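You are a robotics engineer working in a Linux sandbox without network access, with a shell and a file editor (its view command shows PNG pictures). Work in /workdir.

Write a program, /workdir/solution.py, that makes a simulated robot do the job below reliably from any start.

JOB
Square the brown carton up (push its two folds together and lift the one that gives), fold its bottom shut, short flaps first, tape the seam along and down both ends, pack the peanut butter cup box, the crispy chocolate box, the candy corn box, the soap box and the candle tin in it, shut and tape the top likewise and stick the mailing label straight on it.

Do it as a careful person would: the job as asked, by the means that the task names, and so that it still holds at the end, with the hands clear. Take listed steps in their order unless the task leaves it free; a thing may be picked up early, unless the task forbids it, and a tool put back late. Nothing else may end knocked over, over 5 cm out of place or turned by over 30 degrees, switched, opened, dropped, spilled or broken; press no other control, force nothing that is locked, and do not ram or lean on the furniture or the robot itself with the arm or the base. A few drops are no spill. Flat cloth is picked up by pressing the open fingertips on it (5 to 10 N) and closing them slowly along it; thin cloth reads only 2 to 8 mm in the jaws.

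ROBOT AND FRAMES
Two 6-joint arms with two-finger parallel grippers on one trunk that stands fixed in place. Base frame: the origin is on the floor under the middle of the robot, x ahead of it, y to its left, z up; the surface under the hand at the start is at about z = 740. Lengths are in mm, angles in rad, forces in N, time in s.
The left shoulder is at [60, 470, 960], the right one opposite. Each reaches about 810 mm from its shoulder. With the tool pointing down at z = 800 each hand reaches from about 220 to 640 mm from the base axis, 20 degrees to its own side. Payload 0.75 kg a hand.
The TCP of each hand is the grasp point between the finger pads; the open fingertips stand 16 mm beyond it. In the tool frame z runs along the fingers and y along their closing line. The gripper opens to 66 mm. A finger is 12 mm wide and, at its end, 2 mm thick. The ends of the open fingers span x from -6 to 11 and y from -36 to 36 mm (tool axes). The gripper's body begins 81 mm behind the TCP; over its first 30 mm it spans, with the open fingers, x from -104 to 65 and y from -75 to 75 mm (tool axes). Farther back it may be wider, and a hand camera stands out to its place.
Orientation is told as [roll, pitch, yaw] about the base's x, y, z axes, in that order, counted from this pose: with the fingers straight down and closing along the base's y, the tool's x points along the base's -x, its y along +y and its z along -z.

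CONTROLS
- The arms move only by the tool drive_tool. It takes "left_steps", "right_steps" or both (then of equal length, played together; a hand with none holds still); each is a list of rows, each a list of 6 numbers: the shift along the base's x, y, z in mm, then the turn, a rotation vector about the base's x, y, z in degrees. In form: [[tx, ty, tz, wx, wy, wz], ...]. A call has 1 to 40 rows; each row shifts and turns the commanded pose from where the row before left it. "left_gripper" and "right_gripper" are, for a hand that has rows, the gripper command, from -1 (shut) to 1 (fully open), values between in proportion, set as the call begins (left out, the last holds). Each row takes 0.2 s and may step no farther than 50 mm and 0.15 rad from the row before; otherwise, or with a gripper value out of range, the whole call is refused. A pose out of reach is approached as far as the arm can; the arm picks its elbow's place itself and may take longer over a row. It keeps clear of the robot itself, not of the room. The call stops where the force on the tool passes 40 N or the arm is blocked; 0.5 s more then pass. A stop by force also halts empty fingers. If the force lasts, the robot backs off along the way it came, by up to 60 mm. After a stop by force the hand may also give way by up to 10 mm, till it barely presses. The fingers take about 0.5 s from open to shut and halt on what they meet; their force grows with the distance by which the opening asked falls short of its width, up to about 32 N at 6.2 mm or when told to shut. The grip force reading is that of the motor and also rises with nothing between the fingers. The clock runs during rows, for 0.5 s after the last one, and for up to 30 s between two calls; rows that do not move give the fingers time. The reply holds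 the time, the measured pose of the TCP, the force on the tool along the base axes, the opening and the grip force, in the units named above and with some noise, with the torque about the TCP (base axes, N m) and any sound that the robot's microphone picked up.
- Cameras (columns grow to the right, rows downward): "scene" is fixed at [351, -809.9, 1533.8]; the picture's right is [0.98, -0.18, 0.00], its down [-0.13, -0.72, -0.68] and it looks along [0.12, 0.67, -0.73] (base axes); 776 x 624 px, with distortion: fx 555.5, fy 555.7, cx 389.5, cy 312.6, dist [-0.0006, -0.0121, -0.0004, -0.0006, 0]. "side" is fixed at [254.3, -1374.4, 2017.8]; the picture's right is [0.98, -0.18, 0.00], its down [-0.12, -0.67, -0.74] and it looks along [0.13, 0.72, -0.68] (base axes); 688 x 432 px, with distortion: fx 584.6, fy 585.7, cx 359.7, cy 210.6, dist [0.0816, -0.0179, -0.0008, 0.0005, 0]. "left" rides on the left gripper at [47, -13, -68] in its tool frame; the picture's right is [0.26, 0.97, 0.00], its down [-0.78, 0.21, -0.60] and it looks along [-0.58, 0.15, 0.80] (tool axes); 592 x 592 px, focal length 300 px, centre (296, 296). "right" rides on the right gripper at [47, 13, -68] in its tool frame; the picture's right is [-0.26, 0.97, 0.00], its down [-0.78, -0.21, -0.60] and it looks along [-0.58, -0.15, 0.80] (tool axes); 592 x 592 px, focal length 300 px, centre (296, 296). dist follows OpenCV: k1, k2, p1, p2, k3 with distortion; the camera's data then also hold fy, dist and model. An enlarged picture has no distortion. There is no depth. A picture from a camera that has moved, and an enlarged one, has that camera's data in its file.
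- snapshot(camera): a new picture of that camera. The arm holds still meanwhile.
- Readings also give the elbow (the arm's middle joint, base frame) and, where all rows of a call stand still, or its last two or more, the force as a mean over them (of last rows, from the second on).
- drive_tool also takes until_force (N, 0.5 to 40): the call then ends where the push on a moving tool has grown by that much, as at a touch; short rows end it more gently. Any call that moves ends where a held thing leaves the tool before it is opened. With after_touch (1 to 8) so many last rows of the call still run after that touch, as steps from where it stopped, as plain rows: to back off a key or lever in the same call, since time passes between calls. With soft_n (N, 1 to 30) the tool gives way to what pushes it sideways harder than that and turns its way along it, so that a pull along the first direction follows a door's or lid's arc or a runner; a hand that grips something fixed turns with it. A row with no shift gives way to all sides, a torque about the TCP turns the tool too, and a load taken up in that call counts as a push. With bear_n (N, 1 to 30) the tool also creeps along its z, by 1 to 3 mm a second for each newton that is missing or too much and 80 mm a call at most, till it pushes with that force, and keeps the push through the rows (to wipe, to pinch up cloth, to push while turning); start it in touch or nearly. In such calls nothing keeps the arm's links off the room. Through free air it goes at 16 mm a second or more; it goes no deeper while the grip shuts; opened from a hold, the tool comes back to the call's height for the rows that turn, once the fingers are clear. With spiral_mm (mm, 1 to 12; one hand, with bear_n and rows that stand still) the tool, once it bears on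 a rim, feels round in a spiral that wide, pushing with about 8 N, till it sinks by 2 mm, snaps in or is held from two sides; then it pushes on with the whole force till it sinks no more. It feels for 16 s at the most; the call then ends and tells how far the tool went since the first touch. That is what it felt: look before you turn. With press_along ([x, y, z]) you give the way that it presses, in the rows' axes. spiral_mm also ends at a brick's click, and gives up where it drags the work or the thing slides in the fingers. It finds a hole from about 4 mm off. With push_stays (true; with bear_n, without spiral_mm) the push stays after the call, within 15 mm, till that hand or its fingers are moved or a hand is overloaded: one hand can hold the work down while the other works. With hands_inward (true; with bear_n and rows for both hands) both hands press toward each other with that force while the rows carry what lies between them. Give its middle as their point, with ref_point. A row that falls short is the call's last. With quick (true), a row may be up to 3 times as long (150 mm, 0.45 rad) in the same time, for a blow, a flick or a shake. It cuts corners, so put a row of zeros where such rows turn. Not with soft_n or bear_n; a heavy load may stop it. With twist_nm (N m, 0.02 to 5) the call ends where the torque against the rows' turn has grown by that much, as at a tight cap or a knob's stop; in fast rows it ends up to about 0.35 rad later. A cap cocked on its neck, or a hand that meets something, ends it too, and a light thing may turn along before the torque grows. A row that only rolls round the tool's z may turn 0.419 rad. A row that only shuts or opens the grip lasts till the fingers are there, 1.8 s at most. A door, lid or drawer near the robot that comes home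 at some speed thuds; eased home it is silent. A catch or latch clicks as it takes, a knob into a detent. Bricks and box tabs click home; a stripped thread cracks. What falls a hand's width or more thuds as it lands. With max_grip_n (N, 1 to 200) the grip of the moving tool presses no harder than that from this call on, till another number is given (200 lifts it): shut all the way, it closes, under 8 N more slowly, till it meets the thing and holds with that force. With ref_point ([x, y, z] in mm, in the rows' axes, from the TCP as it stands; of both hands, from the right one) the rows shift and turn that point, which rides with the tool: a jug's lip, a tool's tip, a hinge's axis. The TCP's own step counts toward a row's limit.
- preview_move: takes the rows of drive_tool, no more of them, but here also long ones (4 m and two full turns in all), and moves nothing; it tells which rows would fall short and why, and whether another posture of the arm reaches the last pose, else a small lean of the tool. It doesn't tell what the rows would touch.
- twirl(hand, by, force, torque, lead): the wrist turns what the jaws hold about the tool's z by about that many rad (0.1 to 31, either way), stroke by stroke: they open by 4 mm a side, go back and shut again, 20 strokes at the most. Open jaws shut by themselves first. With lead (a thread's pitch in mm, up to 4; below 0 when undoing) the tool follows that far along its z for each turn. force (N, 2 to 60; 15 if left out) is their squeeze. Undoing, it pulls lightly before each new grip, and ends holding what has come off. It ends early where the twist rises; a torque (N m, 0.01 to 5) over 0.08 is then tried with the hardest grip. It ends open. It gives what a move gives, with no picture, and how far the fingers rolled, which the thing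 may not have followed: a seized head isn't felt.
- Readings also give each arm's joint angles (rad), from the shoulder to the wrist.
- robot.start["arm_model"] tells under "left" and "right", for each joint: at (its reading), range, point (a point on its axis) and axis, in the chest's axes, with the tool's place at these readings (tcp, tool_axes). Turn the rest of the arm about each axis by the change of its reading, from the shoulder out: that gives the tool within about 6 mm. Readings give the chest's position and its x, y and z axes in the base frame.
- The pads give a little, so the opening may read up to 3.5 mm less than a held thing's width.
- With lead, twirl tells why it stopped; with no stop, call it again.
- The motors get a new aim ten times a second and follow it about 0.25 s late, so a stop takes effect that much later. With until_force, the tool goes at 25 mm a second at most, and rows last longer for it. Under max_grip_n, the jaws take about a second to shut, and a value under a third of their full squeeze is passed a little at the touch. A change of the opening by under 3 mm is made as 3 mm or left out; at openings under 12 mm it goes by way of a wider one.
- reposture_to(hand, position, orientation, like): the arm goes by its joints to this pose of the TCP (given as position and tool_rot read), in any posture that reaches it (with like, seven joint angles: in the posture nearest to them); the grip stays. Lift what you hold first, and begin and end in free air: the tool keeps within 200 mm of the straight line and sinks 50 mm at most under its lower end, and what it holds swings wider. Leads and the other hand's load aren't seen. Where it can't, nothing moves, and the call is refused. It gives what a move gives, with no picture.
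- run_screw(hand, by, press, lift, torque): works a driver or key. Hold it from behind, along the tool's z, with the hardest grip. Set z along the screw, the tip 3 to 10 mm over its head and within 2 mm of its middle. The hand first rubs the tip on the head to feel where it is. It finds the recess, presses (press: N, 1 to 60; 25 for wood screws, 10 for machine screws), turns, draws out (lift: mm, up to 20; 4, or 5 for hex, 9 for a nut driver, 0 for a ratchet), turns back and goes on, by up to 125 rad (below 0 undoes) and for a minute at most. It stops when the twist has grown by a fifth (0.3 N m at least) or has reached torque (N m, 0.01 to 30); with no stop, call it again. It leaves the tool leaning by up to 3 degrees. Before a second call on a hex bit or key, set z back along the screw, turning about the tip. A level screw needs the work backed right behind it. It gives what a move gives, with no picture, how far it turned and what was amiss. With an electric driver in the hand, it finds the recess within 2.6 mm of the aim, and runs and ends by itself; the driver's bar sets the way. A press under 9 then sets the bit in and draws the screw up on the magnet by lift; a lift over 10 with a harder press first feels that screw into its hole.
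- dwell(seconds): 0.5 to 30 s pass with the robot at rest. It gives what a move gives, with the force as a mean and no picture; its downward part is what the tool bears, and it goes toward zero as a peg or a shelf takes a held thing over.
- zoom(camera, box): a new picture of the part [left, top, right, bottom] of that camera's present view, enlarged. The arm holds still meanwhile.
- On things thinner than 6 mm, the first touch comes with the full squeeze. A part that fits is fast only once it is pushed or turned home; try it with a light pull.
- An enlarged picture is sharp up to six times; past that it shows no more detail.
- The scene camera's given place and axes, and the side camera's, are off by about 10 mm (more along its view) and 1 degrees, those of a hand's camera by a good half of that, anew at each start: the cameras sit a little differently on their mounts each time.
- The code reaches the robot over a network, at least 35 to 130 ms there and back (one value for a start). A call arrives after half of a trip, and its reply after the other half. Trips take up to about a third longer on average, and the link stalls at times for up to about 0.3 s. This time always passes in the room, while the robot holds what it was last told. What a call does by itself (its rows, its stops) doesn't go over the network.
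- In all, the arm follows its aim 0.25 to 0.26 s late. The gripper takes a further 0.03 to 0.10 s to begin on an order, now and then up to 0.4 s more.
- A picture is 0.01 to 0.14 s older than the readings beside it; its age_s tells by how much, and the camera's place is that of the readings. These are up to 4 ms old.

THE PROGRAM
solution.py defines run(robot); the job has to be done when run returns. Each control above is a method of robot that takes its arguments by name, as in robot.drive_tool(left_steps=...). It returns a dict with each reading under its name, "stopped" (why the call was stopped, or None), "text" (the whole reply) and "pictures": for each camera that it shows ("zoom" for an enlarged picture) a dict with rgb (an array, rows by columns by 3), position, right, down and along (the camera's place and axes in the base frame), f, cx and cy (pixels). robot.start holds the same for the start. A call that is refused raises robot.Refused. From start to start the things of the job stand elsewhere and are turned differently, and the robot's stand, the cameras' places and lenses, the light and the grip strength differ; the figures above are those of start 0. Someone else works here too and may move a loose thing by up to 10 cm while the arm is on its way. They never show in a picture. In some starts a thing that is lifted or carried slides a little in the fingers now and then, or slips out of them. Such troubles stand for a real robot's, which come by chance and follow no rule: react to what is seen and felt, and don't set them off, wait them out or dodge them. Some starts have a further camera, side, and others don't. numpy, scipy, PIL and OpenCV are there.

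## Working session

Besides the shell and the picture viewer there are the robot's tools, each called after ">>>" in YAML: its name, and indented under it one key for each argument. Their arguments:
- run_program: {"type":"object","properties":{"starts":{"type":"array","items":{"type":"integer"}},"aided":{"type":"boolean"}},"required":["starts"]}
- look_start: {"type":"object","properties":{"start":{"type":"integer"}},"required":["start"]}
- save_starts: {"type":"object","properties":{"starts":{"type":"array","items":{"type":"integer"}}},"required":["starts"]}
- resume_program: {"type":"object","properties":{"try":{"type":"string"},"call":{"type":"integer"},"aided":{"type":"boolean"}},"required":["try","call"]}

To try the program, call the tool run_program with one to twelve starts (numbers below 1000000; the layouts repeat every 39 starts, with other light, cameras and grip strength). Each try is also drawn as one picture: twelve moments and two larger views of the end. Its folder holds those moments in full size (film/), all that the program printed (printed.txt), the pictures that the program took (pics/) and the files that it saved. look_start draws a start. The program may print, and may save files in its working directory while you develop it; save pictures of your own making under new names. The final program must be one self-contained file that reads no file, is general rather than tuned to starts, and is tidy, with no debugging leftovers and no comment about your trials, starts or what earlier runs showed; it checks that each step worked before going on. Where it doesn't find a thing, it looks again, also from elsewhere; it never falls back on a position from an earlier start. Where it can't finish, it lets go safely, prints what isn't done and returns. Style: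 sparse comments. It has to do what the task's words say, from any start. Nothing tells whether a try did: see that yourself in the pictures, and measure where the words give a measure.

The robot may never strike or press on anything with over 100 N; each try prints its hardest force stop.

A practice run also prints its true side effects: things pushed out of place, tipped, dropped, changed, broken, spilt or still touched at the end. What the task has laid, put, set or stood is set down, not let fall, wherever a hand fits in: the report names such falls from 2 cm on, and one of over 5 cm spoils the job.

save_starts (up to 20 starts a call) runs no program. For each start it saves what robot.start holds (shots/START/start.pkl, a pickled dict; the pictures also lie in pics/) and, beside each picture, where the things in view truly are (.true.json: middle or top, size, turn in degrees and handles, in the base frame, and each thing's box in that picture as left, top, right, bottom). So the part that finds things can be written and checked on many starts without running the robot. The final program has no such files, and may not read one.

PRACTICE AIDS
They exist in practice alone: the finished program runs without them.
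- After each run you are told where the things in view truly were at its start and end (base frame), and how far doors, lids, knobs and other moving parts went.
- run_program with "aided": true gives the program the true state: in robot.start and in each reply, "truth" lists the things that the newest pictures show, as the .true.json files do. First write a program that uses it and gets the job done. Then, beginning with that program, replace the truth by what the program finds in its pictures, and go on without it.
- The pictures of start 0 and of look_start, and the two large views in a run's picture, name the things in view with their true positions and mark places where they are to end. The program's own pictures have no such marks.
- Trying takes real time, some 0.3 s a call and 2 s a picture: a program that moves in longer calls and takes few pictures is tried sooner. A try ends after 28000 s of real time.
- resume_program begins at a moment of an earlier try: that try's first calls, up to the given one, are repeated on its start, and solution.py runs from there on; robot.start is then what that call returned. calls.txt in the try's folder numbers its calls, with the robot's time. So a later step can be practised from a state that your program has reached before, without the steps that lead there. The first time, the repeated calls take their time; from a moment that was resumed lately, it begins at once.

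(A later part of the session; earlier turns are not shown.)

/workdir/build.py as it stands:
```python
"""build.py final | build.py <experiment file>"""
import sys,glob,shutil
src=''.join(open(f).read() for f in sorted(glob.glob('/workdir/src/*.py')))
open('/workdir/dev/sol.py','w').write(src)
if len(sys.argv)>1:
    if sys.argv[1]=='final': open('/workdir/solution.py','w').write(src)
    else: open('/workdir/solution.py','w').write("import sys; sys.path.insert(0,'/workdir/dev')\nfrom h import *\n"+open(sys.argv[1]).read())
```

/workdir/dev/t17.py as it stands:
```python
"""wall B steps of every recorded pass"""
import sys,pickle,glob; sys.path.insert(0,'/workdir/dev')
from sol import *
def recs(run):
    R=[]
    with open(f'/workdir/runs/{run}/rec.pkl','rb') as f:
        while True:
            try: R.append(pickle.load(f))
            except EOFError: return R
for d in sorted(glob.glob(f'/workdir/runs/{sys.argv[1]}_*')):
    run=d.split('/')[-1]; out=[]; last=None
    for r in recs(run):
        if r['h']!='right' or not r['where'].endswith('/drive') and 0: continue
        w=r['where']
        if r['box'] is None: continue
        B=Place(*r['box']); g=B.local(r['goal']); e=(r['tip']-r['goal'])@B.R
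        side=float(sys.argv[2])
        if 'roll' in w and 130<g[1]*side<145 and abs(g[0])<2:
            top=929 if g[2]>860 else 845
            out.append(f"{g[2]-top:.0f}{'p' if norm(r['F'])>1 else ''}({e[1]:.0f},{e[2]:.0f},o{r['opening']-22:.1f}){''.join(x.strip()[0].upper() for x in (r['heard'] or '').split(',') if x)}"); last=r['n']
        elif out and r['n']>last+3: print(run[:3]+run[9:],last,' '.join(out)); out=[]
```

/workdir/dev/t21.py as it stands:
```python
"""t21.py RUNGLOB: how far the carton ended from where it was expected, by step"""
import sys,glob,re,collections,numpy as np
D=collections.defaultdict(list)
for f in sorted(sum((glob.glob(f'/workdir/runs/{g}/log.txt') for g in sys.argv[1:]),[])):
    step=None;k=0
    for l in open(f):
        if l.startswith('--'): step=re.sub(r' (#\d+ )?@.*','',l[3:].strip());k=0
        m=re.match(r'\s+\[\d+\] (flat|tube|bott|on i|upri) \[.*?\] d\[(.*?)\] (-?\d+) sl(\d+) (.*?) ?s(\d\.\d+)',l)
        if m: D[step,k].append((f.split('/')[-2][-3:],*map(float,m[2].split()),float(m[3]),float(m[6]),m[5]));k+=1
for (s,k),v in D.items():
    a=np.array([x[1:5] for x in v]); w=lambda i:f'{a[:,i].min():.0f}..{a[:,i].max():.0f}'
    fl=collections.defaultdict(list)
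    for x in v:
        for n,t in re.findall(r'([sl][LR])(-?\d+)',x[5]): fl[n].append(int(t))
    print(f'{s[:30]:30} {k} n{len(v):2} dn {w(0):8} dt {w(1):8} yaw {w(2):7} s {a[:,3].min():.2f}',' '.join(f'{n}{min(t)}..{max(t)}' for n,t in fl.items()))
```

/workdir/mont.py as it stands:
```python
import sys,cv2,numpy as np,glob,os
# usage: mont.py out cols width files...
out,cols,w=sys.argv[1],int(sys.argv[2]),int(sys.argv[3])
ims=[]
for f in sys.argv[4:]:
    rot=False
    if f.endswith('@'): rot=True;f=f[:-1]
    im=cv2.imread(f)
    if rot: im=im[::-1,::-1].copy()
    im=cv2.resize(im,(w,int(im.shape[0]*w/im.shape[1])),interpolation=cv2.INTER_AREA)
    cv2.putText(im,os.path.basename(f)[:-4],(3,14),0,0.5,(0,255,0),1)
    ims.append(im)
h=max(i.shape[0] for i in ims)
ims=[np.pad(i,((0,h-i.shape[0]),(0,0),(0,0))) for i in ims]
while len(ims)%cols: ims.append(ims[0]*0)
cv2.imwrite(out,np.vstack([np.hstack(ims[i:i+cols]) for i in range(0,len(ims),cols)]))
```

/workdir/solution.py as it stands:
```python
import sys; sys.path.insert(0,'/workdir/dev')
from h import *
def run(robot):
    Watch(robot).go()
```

```bash
cd /workdir; ./sm 113 | grep -oE "^===.*|PRINT [a-z ]{12,40}|bare [0-9]|TEXT.{80}|unseen|STOP [0-9]+ [a-z_/]+" | tr '\n' ' '; echo; ./py dev/t21.py '113_start*' | cut -c1-120; ls runs/113_start141/film
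```

```text
=== 135 L18 === 141 L24 === 142 L25 === 144 L27 === 145 L28 === 146 L29 === 147 L30 === 148 L31 STOP 251 pack/pick PRINT stopped in row  === 149 L32 === 150 L33 STOP 290 pack/pick PRINT stopped in row  === 154 L37 PRINT a finger has slipped over its fold  STOP 265 pack/stow PRINT stopped in row  === 155 L38 
square the carton up           0 n13 dn -8..7    dt -8..2    yaw -2..2   s 0.36 
stand it bottom up             0 n 7 dn -7..2    dt -2..3    yaw -0..2   s 0.39 
fold the bottom's short flaps  0 n12 dn -1..3    dt -1..0    yaw 0..2    s 0.36 sL93..94 sR93..94
fold the bottom's long flaps   0 n12 dn -2..6    dt -3..3    yaw -0..10  s 0.40 lL54..54 lR52..54
tape the bottom                0 n12 dn -2..2    dt -1..2    yaw -0..3   s 0.39 lL75..78 lR72..75
tape the bottom                1 n 3 dn -2..0    dt -0..1    yaw 0..0    s 0.41 lL78..87 lR72..72
lay the carton on its side     0 n 8 dn -4..13   dt -1..2    yaw -1..2   s 0.29 
stand it upright               0 n10 dn -4..0    dt 1..5     yaw -1..-0  s 0.40 
fold the top's short flaps     0 n12 dn -2..1    dt -3..1    yaw -1..-0  s 0.32 sL51..63 sR92..94
fold the top's long flaps      0 n12 dn -3..-0   dt 1..2     yaw 0..2    s 0.50 lL52..54 lR52..52
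tape the top                   0 n12 dn -0..3    dt -4..2    yaw -0..1   s 0.38 lL78..90 lR72..72
tape the top                   1 n10 dn -1..0    dt -0..0    yaw 0..0    s 0.36 lL54..93 lR72..94
square the carton up           1 n 9 dn -6..5    dt -9..3    yaw -1..2   s 0.33 
pack the crispy chocolate box  0 n 5 dn -6..-2   dt 0..1     yaw 0..1    s 0.36 
square the carton up           2 n 3 dn -4..-3   dt -14..-2  yaw 0..1    s 0.55 
lay the carton on its side     1 n 2 dn 2..3     dt -0..0    yaw -1..-0  s 0.34 
press the label down           0 n 3 dn -2..-1   dt -4..-2   yaw -1..0   s 0.37 
pack the candle tin            0 n 1 dn 2..2     dt 1..1     yaw 1..1    s 0.30 
00_0s.png
01_53s.png
02_91s.png
03_121s.png
04_163s.png
05_250s.png
06_311s.png
07_431s.png
08_540s.png
09_678s.png
10_941s.png
11_1023s.png
```

View /workdir/runs/113_start141/film.png

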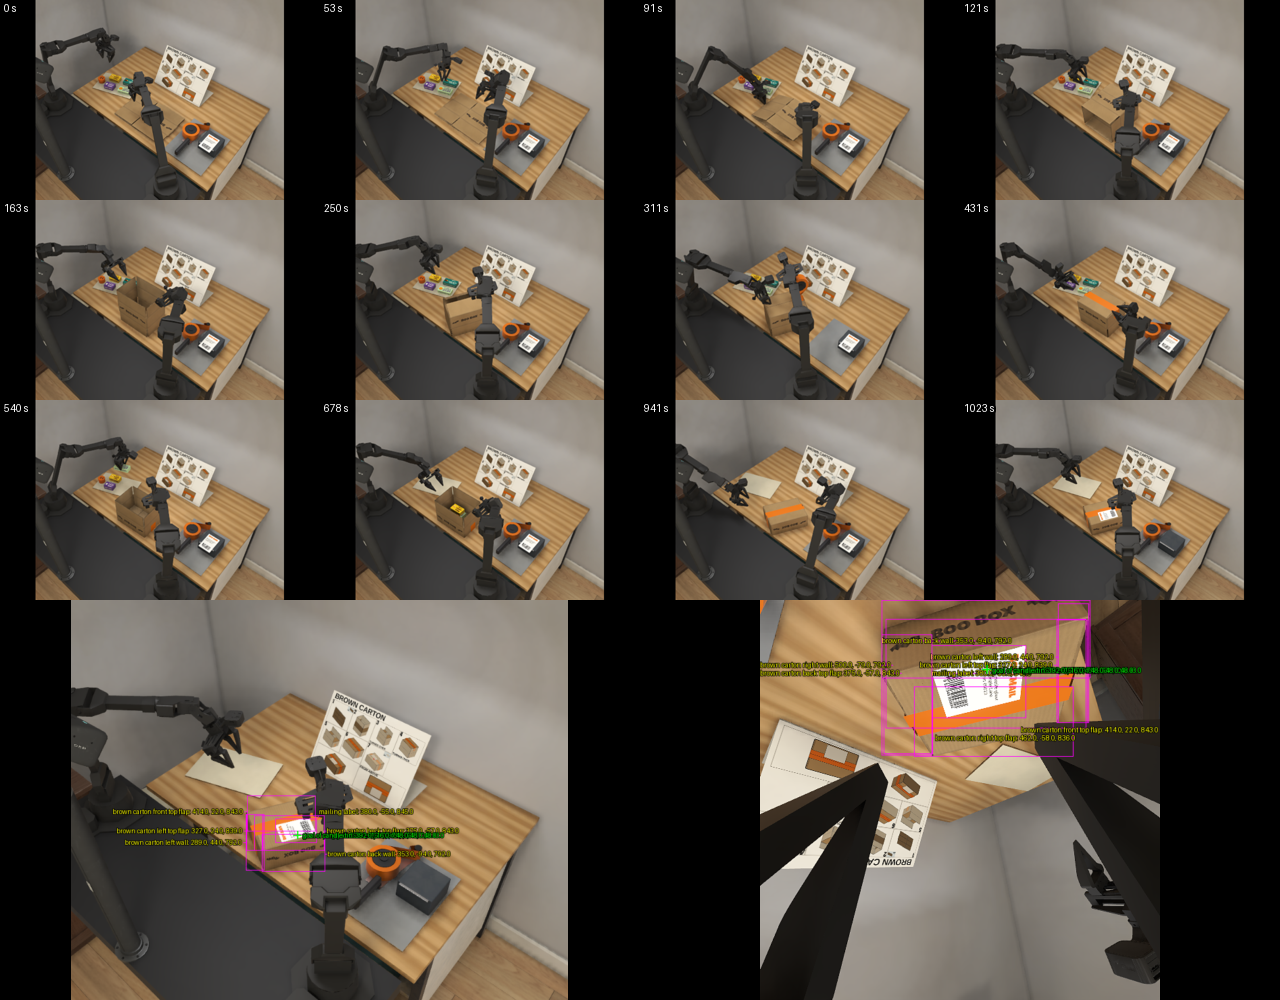

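```bash
cd /workdir && ./py dev/t17.py '11[013]' -1 | cut -c1-170 | awk 'NR<=200' | grep -E "^110|p\(1[0-9]|o[2-9]\." | head -30; ./py dev/pv.py 110_start120 | tail -1 | cut -c1-250
```

```text
110117 147 -46(1,-5,o-0.1) -46p(19,0,o1.4)R -29p(-1,3,o1.6) -27p(-3,2,o1.6) -25p(-1,0,o2.1) -10p(-6,-2,o1.9)R -8p(-3,1,o1.9) -6p(-2,-3,o2.1) 24(0,4,o-0.1)
110117 243 -46(1,-5,o-0.1) -46p(18,-1,o1.6)R -29p(-3,5,o1.6) -27p(-2,4,o1.9) -25p(-3,4,o2.1)R -10p(-6,-2,o2.1)R 24(1,-1,o-0.1)
110117 558 -46(-1,-3,o-0.1) -46p(17,0,o1.2)R -29p(7,6,o1.9)R -10p(-1,-1,o2.1)R -59(-0,-2,o-0.1)
110120 142 -46(2,-1,o-0.2) -46p(8,1,o0.1)R -29p(8,2,o0.4)R -10p(6,-1,o0.4)R 25(-5,2,o-22.0)ST
110124 129 -46(3,-3,o-0.2) -46p(6,-1,o0.1)R -29p(7,-0,o0.6)R -10p(5,-1,o0.9)R 24(-1,3,o-0.2)
110124 403 -46(4,-0,o-0.2) -46p(6,1,o0.1)R -29p(8,-1,o0.4)R -10p(5,-1,o0.6)R -59(3,-6,o-0.2)
110127 136 -46(2,-4,o0.0) -46p(14,-2,o1.1)R -29p(4,5,o1.1)R -10p(5,-0,o1.1)R 24(-0,-0,o0.0)
110127 430 -46(-0,-1,o-0.3) -46p(11,1,o0.8)R -29p(4,6,o1.4) -27p(2,5,o2.1) -25p(-3,2,o2.5) -10p(-3,-7,o2.5)R -8p(-3,1,o2.5) -6p(10,12,o3.2)R -60(-0,-10,o0.0)SRR
110129 124 -46(2,-3,o-0.1) -46p(12,0,o0.7)R -29p(8,2,o1.4)R -10p(-1,-5,o1.5)R 24(1,6,o-0.1)
110129 418 -46(-0,-2,o-0.1) -46p(15,0,o1.0)R -29p(8,4,o1.7) -27p(3,4,o2.3) -25p(5,4,o3.6) -10p(8,-7,o4.2) -8p(8,-1,o4.2) -6p(13,1,o5.4) -60(-1,-5,o0.1)
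110129 483 -46(-1,-3,o-0.1) -46p(11,1,o0.6)R -29p(7,4,o1.0)R -10p(6,-1,o1.4)R -59(-2,-1,o-0.1)
110137 137 -46(1,-5,o0.0) -46p(9,0,o0.3)R -29p(9,0,o0.7) -27p(10,4,o1.0) -25p(7,3,o1.4) -10p(2,-3,o1.4)R -8p(3,-1,o1.4) -6p(8,-1,o2.1) 25(-1,2,o0.0)
110137 417 -46(1,-3,o0.0) -46p(10,2,o0.3)R -29p(10,1,o0.7)R -10p(8,1,o0.7)R -60(-3,-3,o0.0)
110151 122 -46(-0,-2,o-0.2) -46p(5,1,o0.1)R -29p(7,2,o0.4)R -10p(5,-1,o0.8)R 24(-2,0,o-0.2)
110151 409 -46(-0,-2,o-0.2) -46p(9,-0,o0.4)R -29p(11,1,o1.1)R -10p(4,-0,o1.3)R -60(-0,-4,o-0.2)
110153 155 -46(1,-2,o-0.2) -46p(5,-0,o0.1)R -29p(7,0,o0.4)R -10p(5,1,o0.7)R 25(1,3,o-0.2)
110153 436 -46(4,-2,o-0.2) -46p(9,1,o0.4)R -29p(5,-1,o0.7)R -10p(4,-0,o0.7)R -60(-1,-1,o-0.2)
111118 413 -46(0,-3,o-0.2) -46p(8,0,o0.3)R -29p(10,2,o0.7)R -10p(6,1,o1.0)R -60(-0,-4,o-0.2)
111122 142 -46(0,-4,o-0.2) -46p(13,1,o0.8)R -29p(6,2,o1.5)R -10p(1,-7,o1.8)R 24(1,3,o-0.2)
111122 455 -46(3,-3,o-0.2) -46p(14,2,o1.1)R -29p(2,0,o1.5)R -10p(-2,-5,o1.5)R -60(1,-7,o-0.2)
111128 423 -46(2,-2,o-0.2) -46p(10,1,o0.5)R -29p(10,1,o1.2)R -10p(4,2,o1.5)R -59(1,-3,o-0.2)
111130 123 -46(3,-2,o-0.2) -46p(10,0,o0.4)R -29p(13,1,o1.4)R -10p(3,-0,o1.7)R 24(1,0,o-0.2)
111130 439 -46(2,-1,o-0.2) -46p(13,3,o0.6)R -29p(4,3,o0.6)R -10p(9,-0,o0.9)R -60(3,-5,o-0.2)
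111131 415 -46(3,-0,o-0.2) -46p(10,1,o0.3)R -29p(5,1,o0.5)R -10p(12,-0,o1.2)R -60(0,-1,o0.0)
111132 130 -46(3,-2,o0.0) -46p(18,-1,o1.5)R -29p(-0,3,o1.5)R -10p(-0,-1,o1.5)R 24(3,2,o0.0)
111132 422 -46(3,-1,o0.0) -46p(17,4,o1.2)R -29p(5,2,o1.5)R -10p(2,-1,o1.5)R -60(1,-7,o0.0)
111136 183 -46(2,-6,o0.0) -46p(8,-2,o0.0)R -29p(10,4,o0.3)R -10p(7,0,o0.3)R 24(1,0,o0.0)
111136 477 -46(3,-4,o0.0) -46p(9,-1,o0.3)R -29p(11,-0,o0.7)R -10p(12,1,o1.0)R -59(2,-4,o0.0)
111138 130 -46(2,-3,o-0.2) -46p(16,-1,o1.5)R -29p(-3,1,o1.5) -27p(-3,-1,o1.5) -25p(-1,-2,o1.8) -10p(-6,2,o1.8)R -8p(-5,1,o1.8) -6p(-5,-1,o1.8) 24(2,0,o-0.2)
111138 413 -46(2,-1,o-0.2) -46p(17,1,o1.3)R -29p(1,2,o1.5)R -10p(-1,-1,o1.5)R -60(1,-5,o-0.2)
[4, 5, 7, 8, 10, 11, 13, 14, 16, 17, 19, 20, 22, 23, 26, 27, 38, 39, 49, 50, 71, 72, 83, 84, 94, 95, 106, 107, 118, 119, 121, 123, 131, 132, 151, 152, 163, 164, 172, 173, 181, 182, 184, 186, 188, 195, 196, 204, 205, 207, 209, 211, 218, 219, 221, 223,
```

```bash
cd /workdir && python3 build.py final && cp solution.py v/final_v2.py && wc solution.py && head -30 solution.py
```

```text
 1954 11087 93680 solution.py
"""Squares, tapes, packs and labels the carton with both arms. Lengths in mm, angles in degrees (joints in rad)."""
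import collections
import contextlib
import copy
import functools
import itertools

import cv2
import numpy as np
from scipy.optimize import least_squares, minimize
from scipy.spatial.transform import Rotation


class Trouble(Exception):
    """A step did not work."""


# ---------------------------------------------------------------- geometry

X, Y, Z = np.eye(3)
ZERO = np.zeros(3)
HANDS = ('left', 'right')
SIDE = {'left': 1, 'right': -1}
DOWN, FORWARD = np.diag([-1.0, 1.0, -1.0]), np.diag([1.0, -1.0, -1.0])
norm = np.linalg.norm


def vec(*values):
    return np.array(values, float)
```

>>> run_program:
  starts: [160,198]

```text
start 160: the program ran to its end; ended at 1157 s after 553 calls; force stops 0; side effects: none; picture: runs/114_start160/film.png
truly, at the start (base frame, mm): brown carton middle [389.0, 125.0, 742.0], turned -90.0 degrees; peanut butter cup box middle [398.0, 327.0, 760.0], turned 178.0 degrees; brown carton inside top [344.0, 125.0, 828.0], turned -90.0 degrees; crispy chocolate box middle [400.0, 420.0, 759.0], turned -180.0 degrees; candy corn box middle [533.0, 323.0, 761.0], turned 175.0 degrees; soap box middle [530.0, 416.0, 761.0], turned 178.0 degrees; candle tin middle [622.0, 375.0, 764.0], turned 88.0 degrees; mailing label middle [414.0, -419.0, 821.0], turned -90.0 degrees; brown carton back bottom flap middle [295.0, -45.0, 752.0], turned to 0.0 degrees (shut 90.0, open 0.0); brown carton right bottom flap middle [299.0, -80.0, 745.0], turned to -0.0 degrees (shut 90.0, open 0.0); brown carton front bottom flap middle [295.0, 125.0, 742.0], turned to 0.0 degrees (shut 90.0, open 0.0); brown carton back wall middle [389.0, -45.0, 752.0], turned to 178.0 degrees (shut 90.0, open 0.0); brown carton left bottom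 flap middle [299.0, 160.0, 749.0], turned to 0.0 degrees (shut 90.0, open 0.0); brown carton right wall middle [389.0, -80.0, 745.0], turned to 2.0 degrees (shut 90.0, open 0.0); brown carton left wall middle [389.0, 160.0, 749.0], turned to 2.0 degrees (shut 90.0, open 0.0); brown carton back top flap middle [483.0, -45.0, 752.0], turned to 0.0 degrees (shut 90.0, open 0.0)
truly, at the end (base frame, mm): brown carton middle [427.0, 59.0, 792.0], turned -30.0 degrees; peanut butter cup box middle [339.0, -34.0, 761.0], turned 151.0 degrees; brown carton inside top [384.0, -16.0, 748.0], turned -30.0 degrees; crispy chocolate box middle [375.0, 31.0, 760.0], turned 150.0 degrees; candy corn box middle [369.0, 36.0, 788.0], turned 150.0 degrees; soap box middle [311.0, -8.0, 790.0], turned 150.0 degrees; candle tin middle [372.0, -45.0, 793.0], turned 68.0 degrees; mailing label middle [373.0, -56.0, 845.0], turned 60.0 degrees; brown carton back top flap middle [367.0, -57.0, 843.0], turned to 90.2 degrees (shut 90.0, open 0.0); brown carton left top flap middle [319.0, 24.0, 839.0], turned to 89.9 degrees (shut 90.0, open 0.0); brown carton front top flap middle [406.0, 22.0, 843.0], turned to 90.1 degrees (shut 90.0, open 0.0); brown carton back wall middle [346.0, -94.0, 792.0], turned to 92.2 degrees (shut 90.0, open 0.0); brown carton right top flap middle [454.0, -58.0, 836.0], turned to 93.5 degrees (shut 90.0, open 0.0); brown carton left wall middle [281.0, 44.0, 792.0], turned to 87.8 degrees (shut 90.0, open 0.0); black tape gun middle [410.0, -278.0, 775.0], turned 0.0 degrees; brown carton right wall middle [492.0, -79.0, 792.0], turned to 87.8 degrees (shut 90.0, open 0.0)
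truly, parts that move: brown carton back bottom flap turns from 90 (shut) to 0 (open) degrees: 0 at the start, 0 to 90.5 on the way, 90 at the end; brown carton right bottom flap turns from 90 (shut) to 0 (open) degrees: -0 at the start, -0.4 to 156.3 on the way, 90.5 at the end; brown carton front bottom flap turns from 90 (shut) to 0 (open) degrees: 0 at the start, 0 to 90.4 on the way, 90 at the end; brown carton back wall turns from 90 (shut) to 0 (open) degrees: 178 at the start, 45 to 178 on the way, 92.2 at the end; brown carton left bottom flap turns from 90 (shut) to 0 (open) degrees: 0 at the start, -0.2 to 152.2 on the way, 89.7 at the end; brown carton right wall turns from 90 (shut) to 0 (open) degrees: 2 at the start, 2 to 135 on the way, 87.8 at the end; brown carton left wall turns from 90 (shut) to 0 (open) degrees: 2 at the start, 2 to 135 on the way, 87.8 at the end; brown carton back top flap turns from 90 (shut) to 0 (open) degrees: 0 at the start, 0 to 90.3 on the way, 90.2 at the end
Trying to tape the top: no tape comes off the roll
The label is 0.3 degrees off straight.
The job is done.

start 198: the program ran to its end; ended at 1114 s after 557 calls; force stops 0; side effects: none; picture: runs/114_start198/film.png
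truly, at the start (base frame, mm): brown carton middle [460.0, 84.0, 742.0], turned -97.0 degrees; peanut butter cup box middle [536.0, 355.0, 760.0], turned -151.0 degrees; brown carton inside top [416.0, 89.0, 829.0], turned -97.0 degrees; crispy chocolate box middle [491.0, 436.0, 759.0], turned -149.0 degrees; candy corn box middle [654.0, 421.0, 761.0], turned -154.0 degrees; soap box middle [604.0, 500.0, 761.0], turned -151.0 degrees; candle tin middle [704.0, 512.0, 764.0], turned 119.0 degrees; mailing label middle [482.0, -419.0, 821.0], turned -88.0 degrees; brown carton front bottom flap middle [367.0, 95.0, 742.0], turned to 0.0 degrees (shut 90.0, open 0.0); brown carton back bottom flap middle [347.0, -74.0, 752.0], turned to 0.0 degrees (shut 90.0, open 0.0); brown carton left bottom flap middle [375.0, 129.0, 749.0], turned to 0.0 degrees (shut 90.0, open 0.0); brown carton back wall middle [440.0, -85.0, 752.0], turned to 178.0 degrees (shut 90.0, open 0.0); brown carton right bottom flap middle [347.0, -109.0, 745.0], turned to -0.0 degrees (shut 90.0, open 0.0); brown carton left wall middle [464.0, 119.0, 749.0], turned to 2.0 degrees (shut 90.0, open 0.0); brown carton right wall middle [436.0, -120.0, 745.0], turned to 2.0 degrees (shut 90.0, open 0.0); brown carton front top flap middle [553.0, 73.0, 742.0], turned to 0.0 degrees (shut 90.0, open 0.0)
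truly, at the end (base frame, mm): brown carton middle [437.0, 53.0, 792.0], turned -31.0 degrees; brown carton inside top [392.0, -21.0, 748.0], turned -31.0 degrees; crispy chocolate box middle [378.0, 34.0, 760.0], turned -31.0 degrees; candy corn box middle [375.0, 33.0, 788.0], turned 150.0 degrees; soap box middle [322.0, -19.0, 792.0], turned 149.0 degrees; candle tin middle [382.0, -51.0, 791.0], turned 93.0 degrees; mailing label middle [377.0, -59.0, 845.0], turned 58.0 degrees; brown carton left top flap middle [328.0, 20.0, 839.0], turned to 89.9 degrees (shut 90.0, open 0.0); brown carton back top flap middle [375.0, -62.0, 843.0], turned to 90.2 degrees (shut 90.0, open 0.0); brown carton front top flap middle [414.0, 16.0, 843.0], turned to 90.2 degrees (shut 90.0, open 0.0); brown carton back wall middle [352.0, -99.0, 792.0], turned to 92.2 degrees (shut 90.0, open 0.0); brown carton right top flap middle [461.0, -65.0, 836.0], turned to 94.6 degrees (shut 90.0, open 0.0); brown carton left wall middle [290.0, 41.0, 792.0], turned to 87.8 degrees (shut 90.0, open 0.0); brown carton right wall middle [499.0, -86.0, 792.0], turned to 87.8 degrees (shut 90.0, open 0.0); brown carton left bottom flap middle [328.0, 20.0, 745.0], turned to 89.7 degrees (shut 90.0, open 0.0); black tape gun middle [476.0, -280.0, 775.0], turned 1.0 degrees
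truly, parts that move: brown carton front bottom flap turns from 90 (shut) to 0 (open) degrees: 0 at the start, 0 to 90.6 on the way, 90 at the end; brown carton back bottom flap turns from 90 (shut) to 0 (open) degrees: 0 at the start, 0 to 90.6 on the way, 90 at the end; brown carton left bottom flap turns from 90 (shut) to 0 (open) degrees: 0 at the start, -0.8 to 156.8 on the way, 89.7 at the end; brown carton back wall turns from 90 (shut) to 0 (open) degrees: 178 at the start, 45 to 178 on the way, 92.2 at the end; brown carton right bottom flap turns from 90 (shut) to 0 (open) degrees: -0 at the start, -0.5 to 157.1 on the way, 91.5 at the end; brown carton left wall turns from 90 (shut) to 0 (open) degrees: 2 at the start, 2 to 135 on the way, 87.8 at the end; brown carton right wall turns from 90 (shut) to 0 (open) degrees: 2 at the start, 2 to 135 on the way, 87.8 at the end; brown carton front top flap turns from 90 (shut) to 0 (open) degrees: 0 at the start, -0.3 to 90.3 on the way, 90.2 at the end
Trying to pack the candle tin: the candle tin is not to be seen
The label is 0.4 degrees off straight.
The job is done.
```

```bash
cd /workdir; ls runs/114_start198; awk '$4=="snapshot"{printf "%s:%s ",$1,$2}' runs/114_start198/calls.txt | cut -c700-1500; ls runs/114_start198/pics | sed -n '120,175p' | grep png | tr '\n' ' '; cat mont.py | head -20
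```

```text
calls.txt
film
film.png
pics
printed.txt
solution.py
:764.0 400:769.1 401:769.3 411:811.9 412:812.0 431:864.1 432:864.2 441:886.4 442:886.5 444:895.6 447:898.1 455:918.2 456:918.4 511:1027.9 512:1028.0 514:1035.3 515:1035.5 517:1040.6 528:1067.3 529:1067.4 545:1094.4 546:1094.5 556:1113.4 557:1113.5 
323_right.png 325_left.png 330_left.png 346_left.png 348_left.png 363_left.png 368_left.png 369_right.png 371_left.png 377_left.png 392_left.png 396_left.png 397_right.png 399_left.png 404_left.png 411_left.png 412_right.png 415_left.png 419_left.png 424_left.png 439_left.png 443_left.png 444_right.png 455_left.png 456_right.png 476_left.png 477_right.png 487_left.png import sys,cv2,numpy as np,glob,os
# usage: mont.py out cols width files...
out,cols,w=sys.argv[1],int(sys.argv[2]),int(sys.argv[3])
ims=[]
for f in sys.argv[4:]:
    rot=False
    if f.endswith('@'): rot=True;f=f[:-1]
    im=cv2.imread(f)
    if rot: im=im[::-1,::-1].copy()
    im=cv2.resize(im,(w,int(im.shape[0]*w/im.shape[1])),interpolation=cv2.INTER_AREA)
    cv2.putText(im,os.path.basename(f)[:-4],(3,14),0,0.5,(0,255,0),1)
    ims.append(im)
h=max(i.shape[0] for i in ims)
ims=[np.pad(i,((0,h-i.shape[0]),(0,0),(0,0))) for i in ims]
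while len(ims)%cols: ims.append(ims[0]*0)
cv2.imwrite(out,np.vstack([np.hstack(ims[i:i+cols]) for i in range(0,len(ims),cols)]))
```

```bash
cd /workdir && ls runs/114_start198/pics | grep png | sed -n '78,106p' | tr '\n' ' '; awk '$4=="snapshot"{printf "%s:%s ",$1,$2}' runs/114_start198/calls.txt | cut -c480-720; cd runs/114_start198/pics; python3 /workdir/mont.py /workdir/v/a.png 4 320 371_left.png 377_left.png 392_left.png 396_left.png 399_left.png 404_left.png 411_left.png 412_right.png 415_left.png 419_left.png 424_left.png 439_left.png
```

```text
419_left.png 424_left.png 439_left.png 443_left.png 444_right.png 455_left.png 456_right.png 476_left.png 477_right.png 487_left.png 488_right.png 490_right.png 493_right.png 501_left.png 503_right.png 560_left.png 561_right.png 563_left.png 564_right.png 566_right.png 577_left.png 578_right.png 595_left.png 596_right.png 606_left.png 607_right.png :598.3 283:603.4 284:603.5 286:608.7 291:613.6 306:632.3 308:633.3 323:654.1 327:659.1 328:659.2 330:669.4 336:675.3 350:698.6 354:704.3 355:704.4 357:710.3 362:714.7 369:724.4 370:724.5 372:734.9 376:738.0 381:741.4 396:764.0 400:769.1 401:
```

View /workdir/v/a.png

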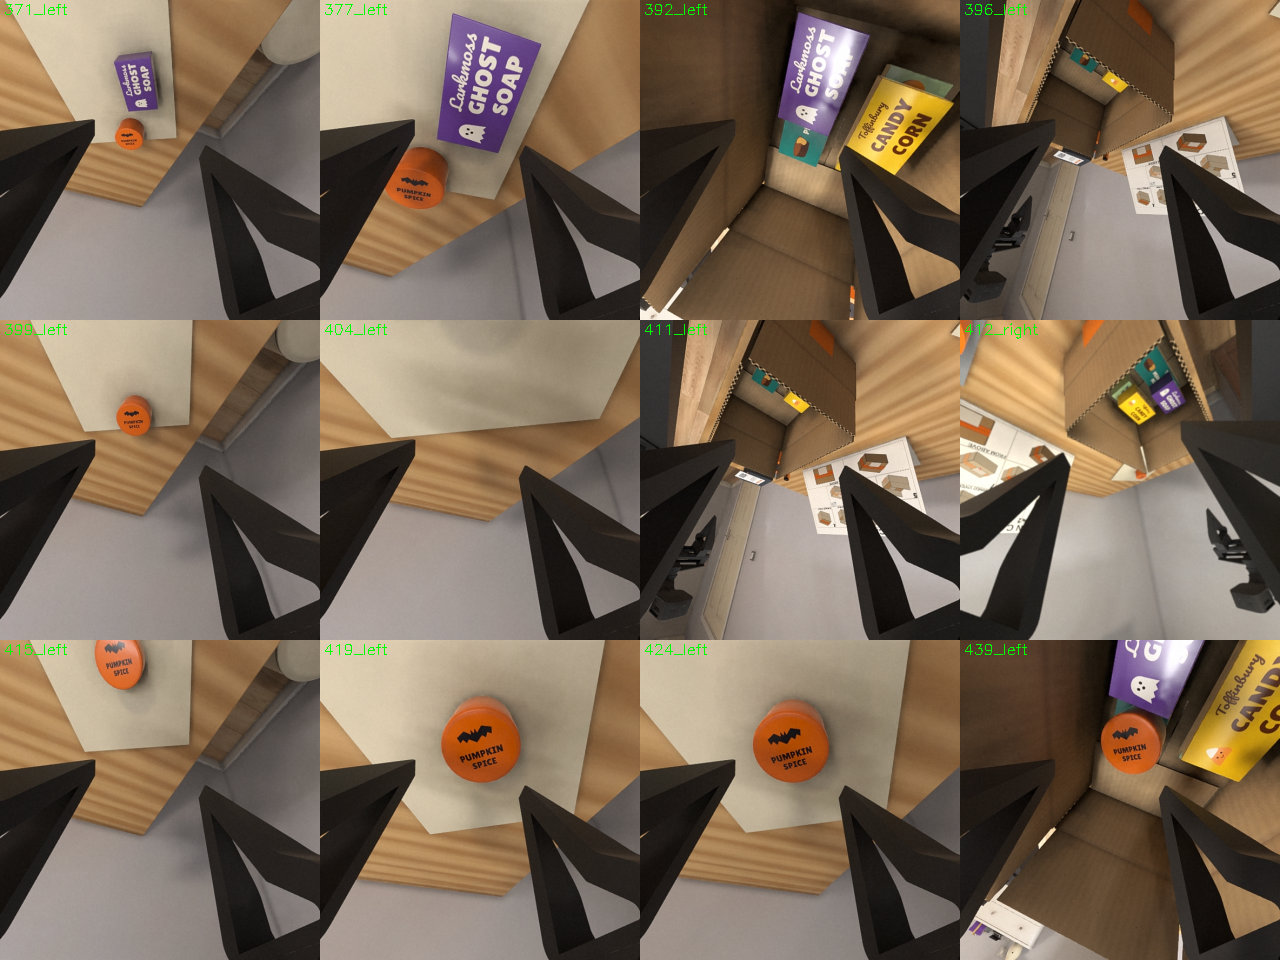

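```bash
cd /workdir && ls && wc -l src/*.py solution.py && cmp solution.py v/final_v2.py
```

```text
build.py
dev
exp
last.sh
lg
mont.py
pics
py
runs
sh.sh
shots
sm
solution.py
src
src_aided_bak
src_bak_0200
src_bak_0330
src_bak_0430
start0
v
   201 src/a_geometry.py
   172 src/b_rig.py
    72 src/c1_things.py
   172 src/c2_vision.py
   204 src/c3_models.py
   242 src/d_paths.py
    96 src/e2_finding.py
   146 src/e_plan.py
   649 src/f_job.py
  1954 solution.py
  3908 total
```

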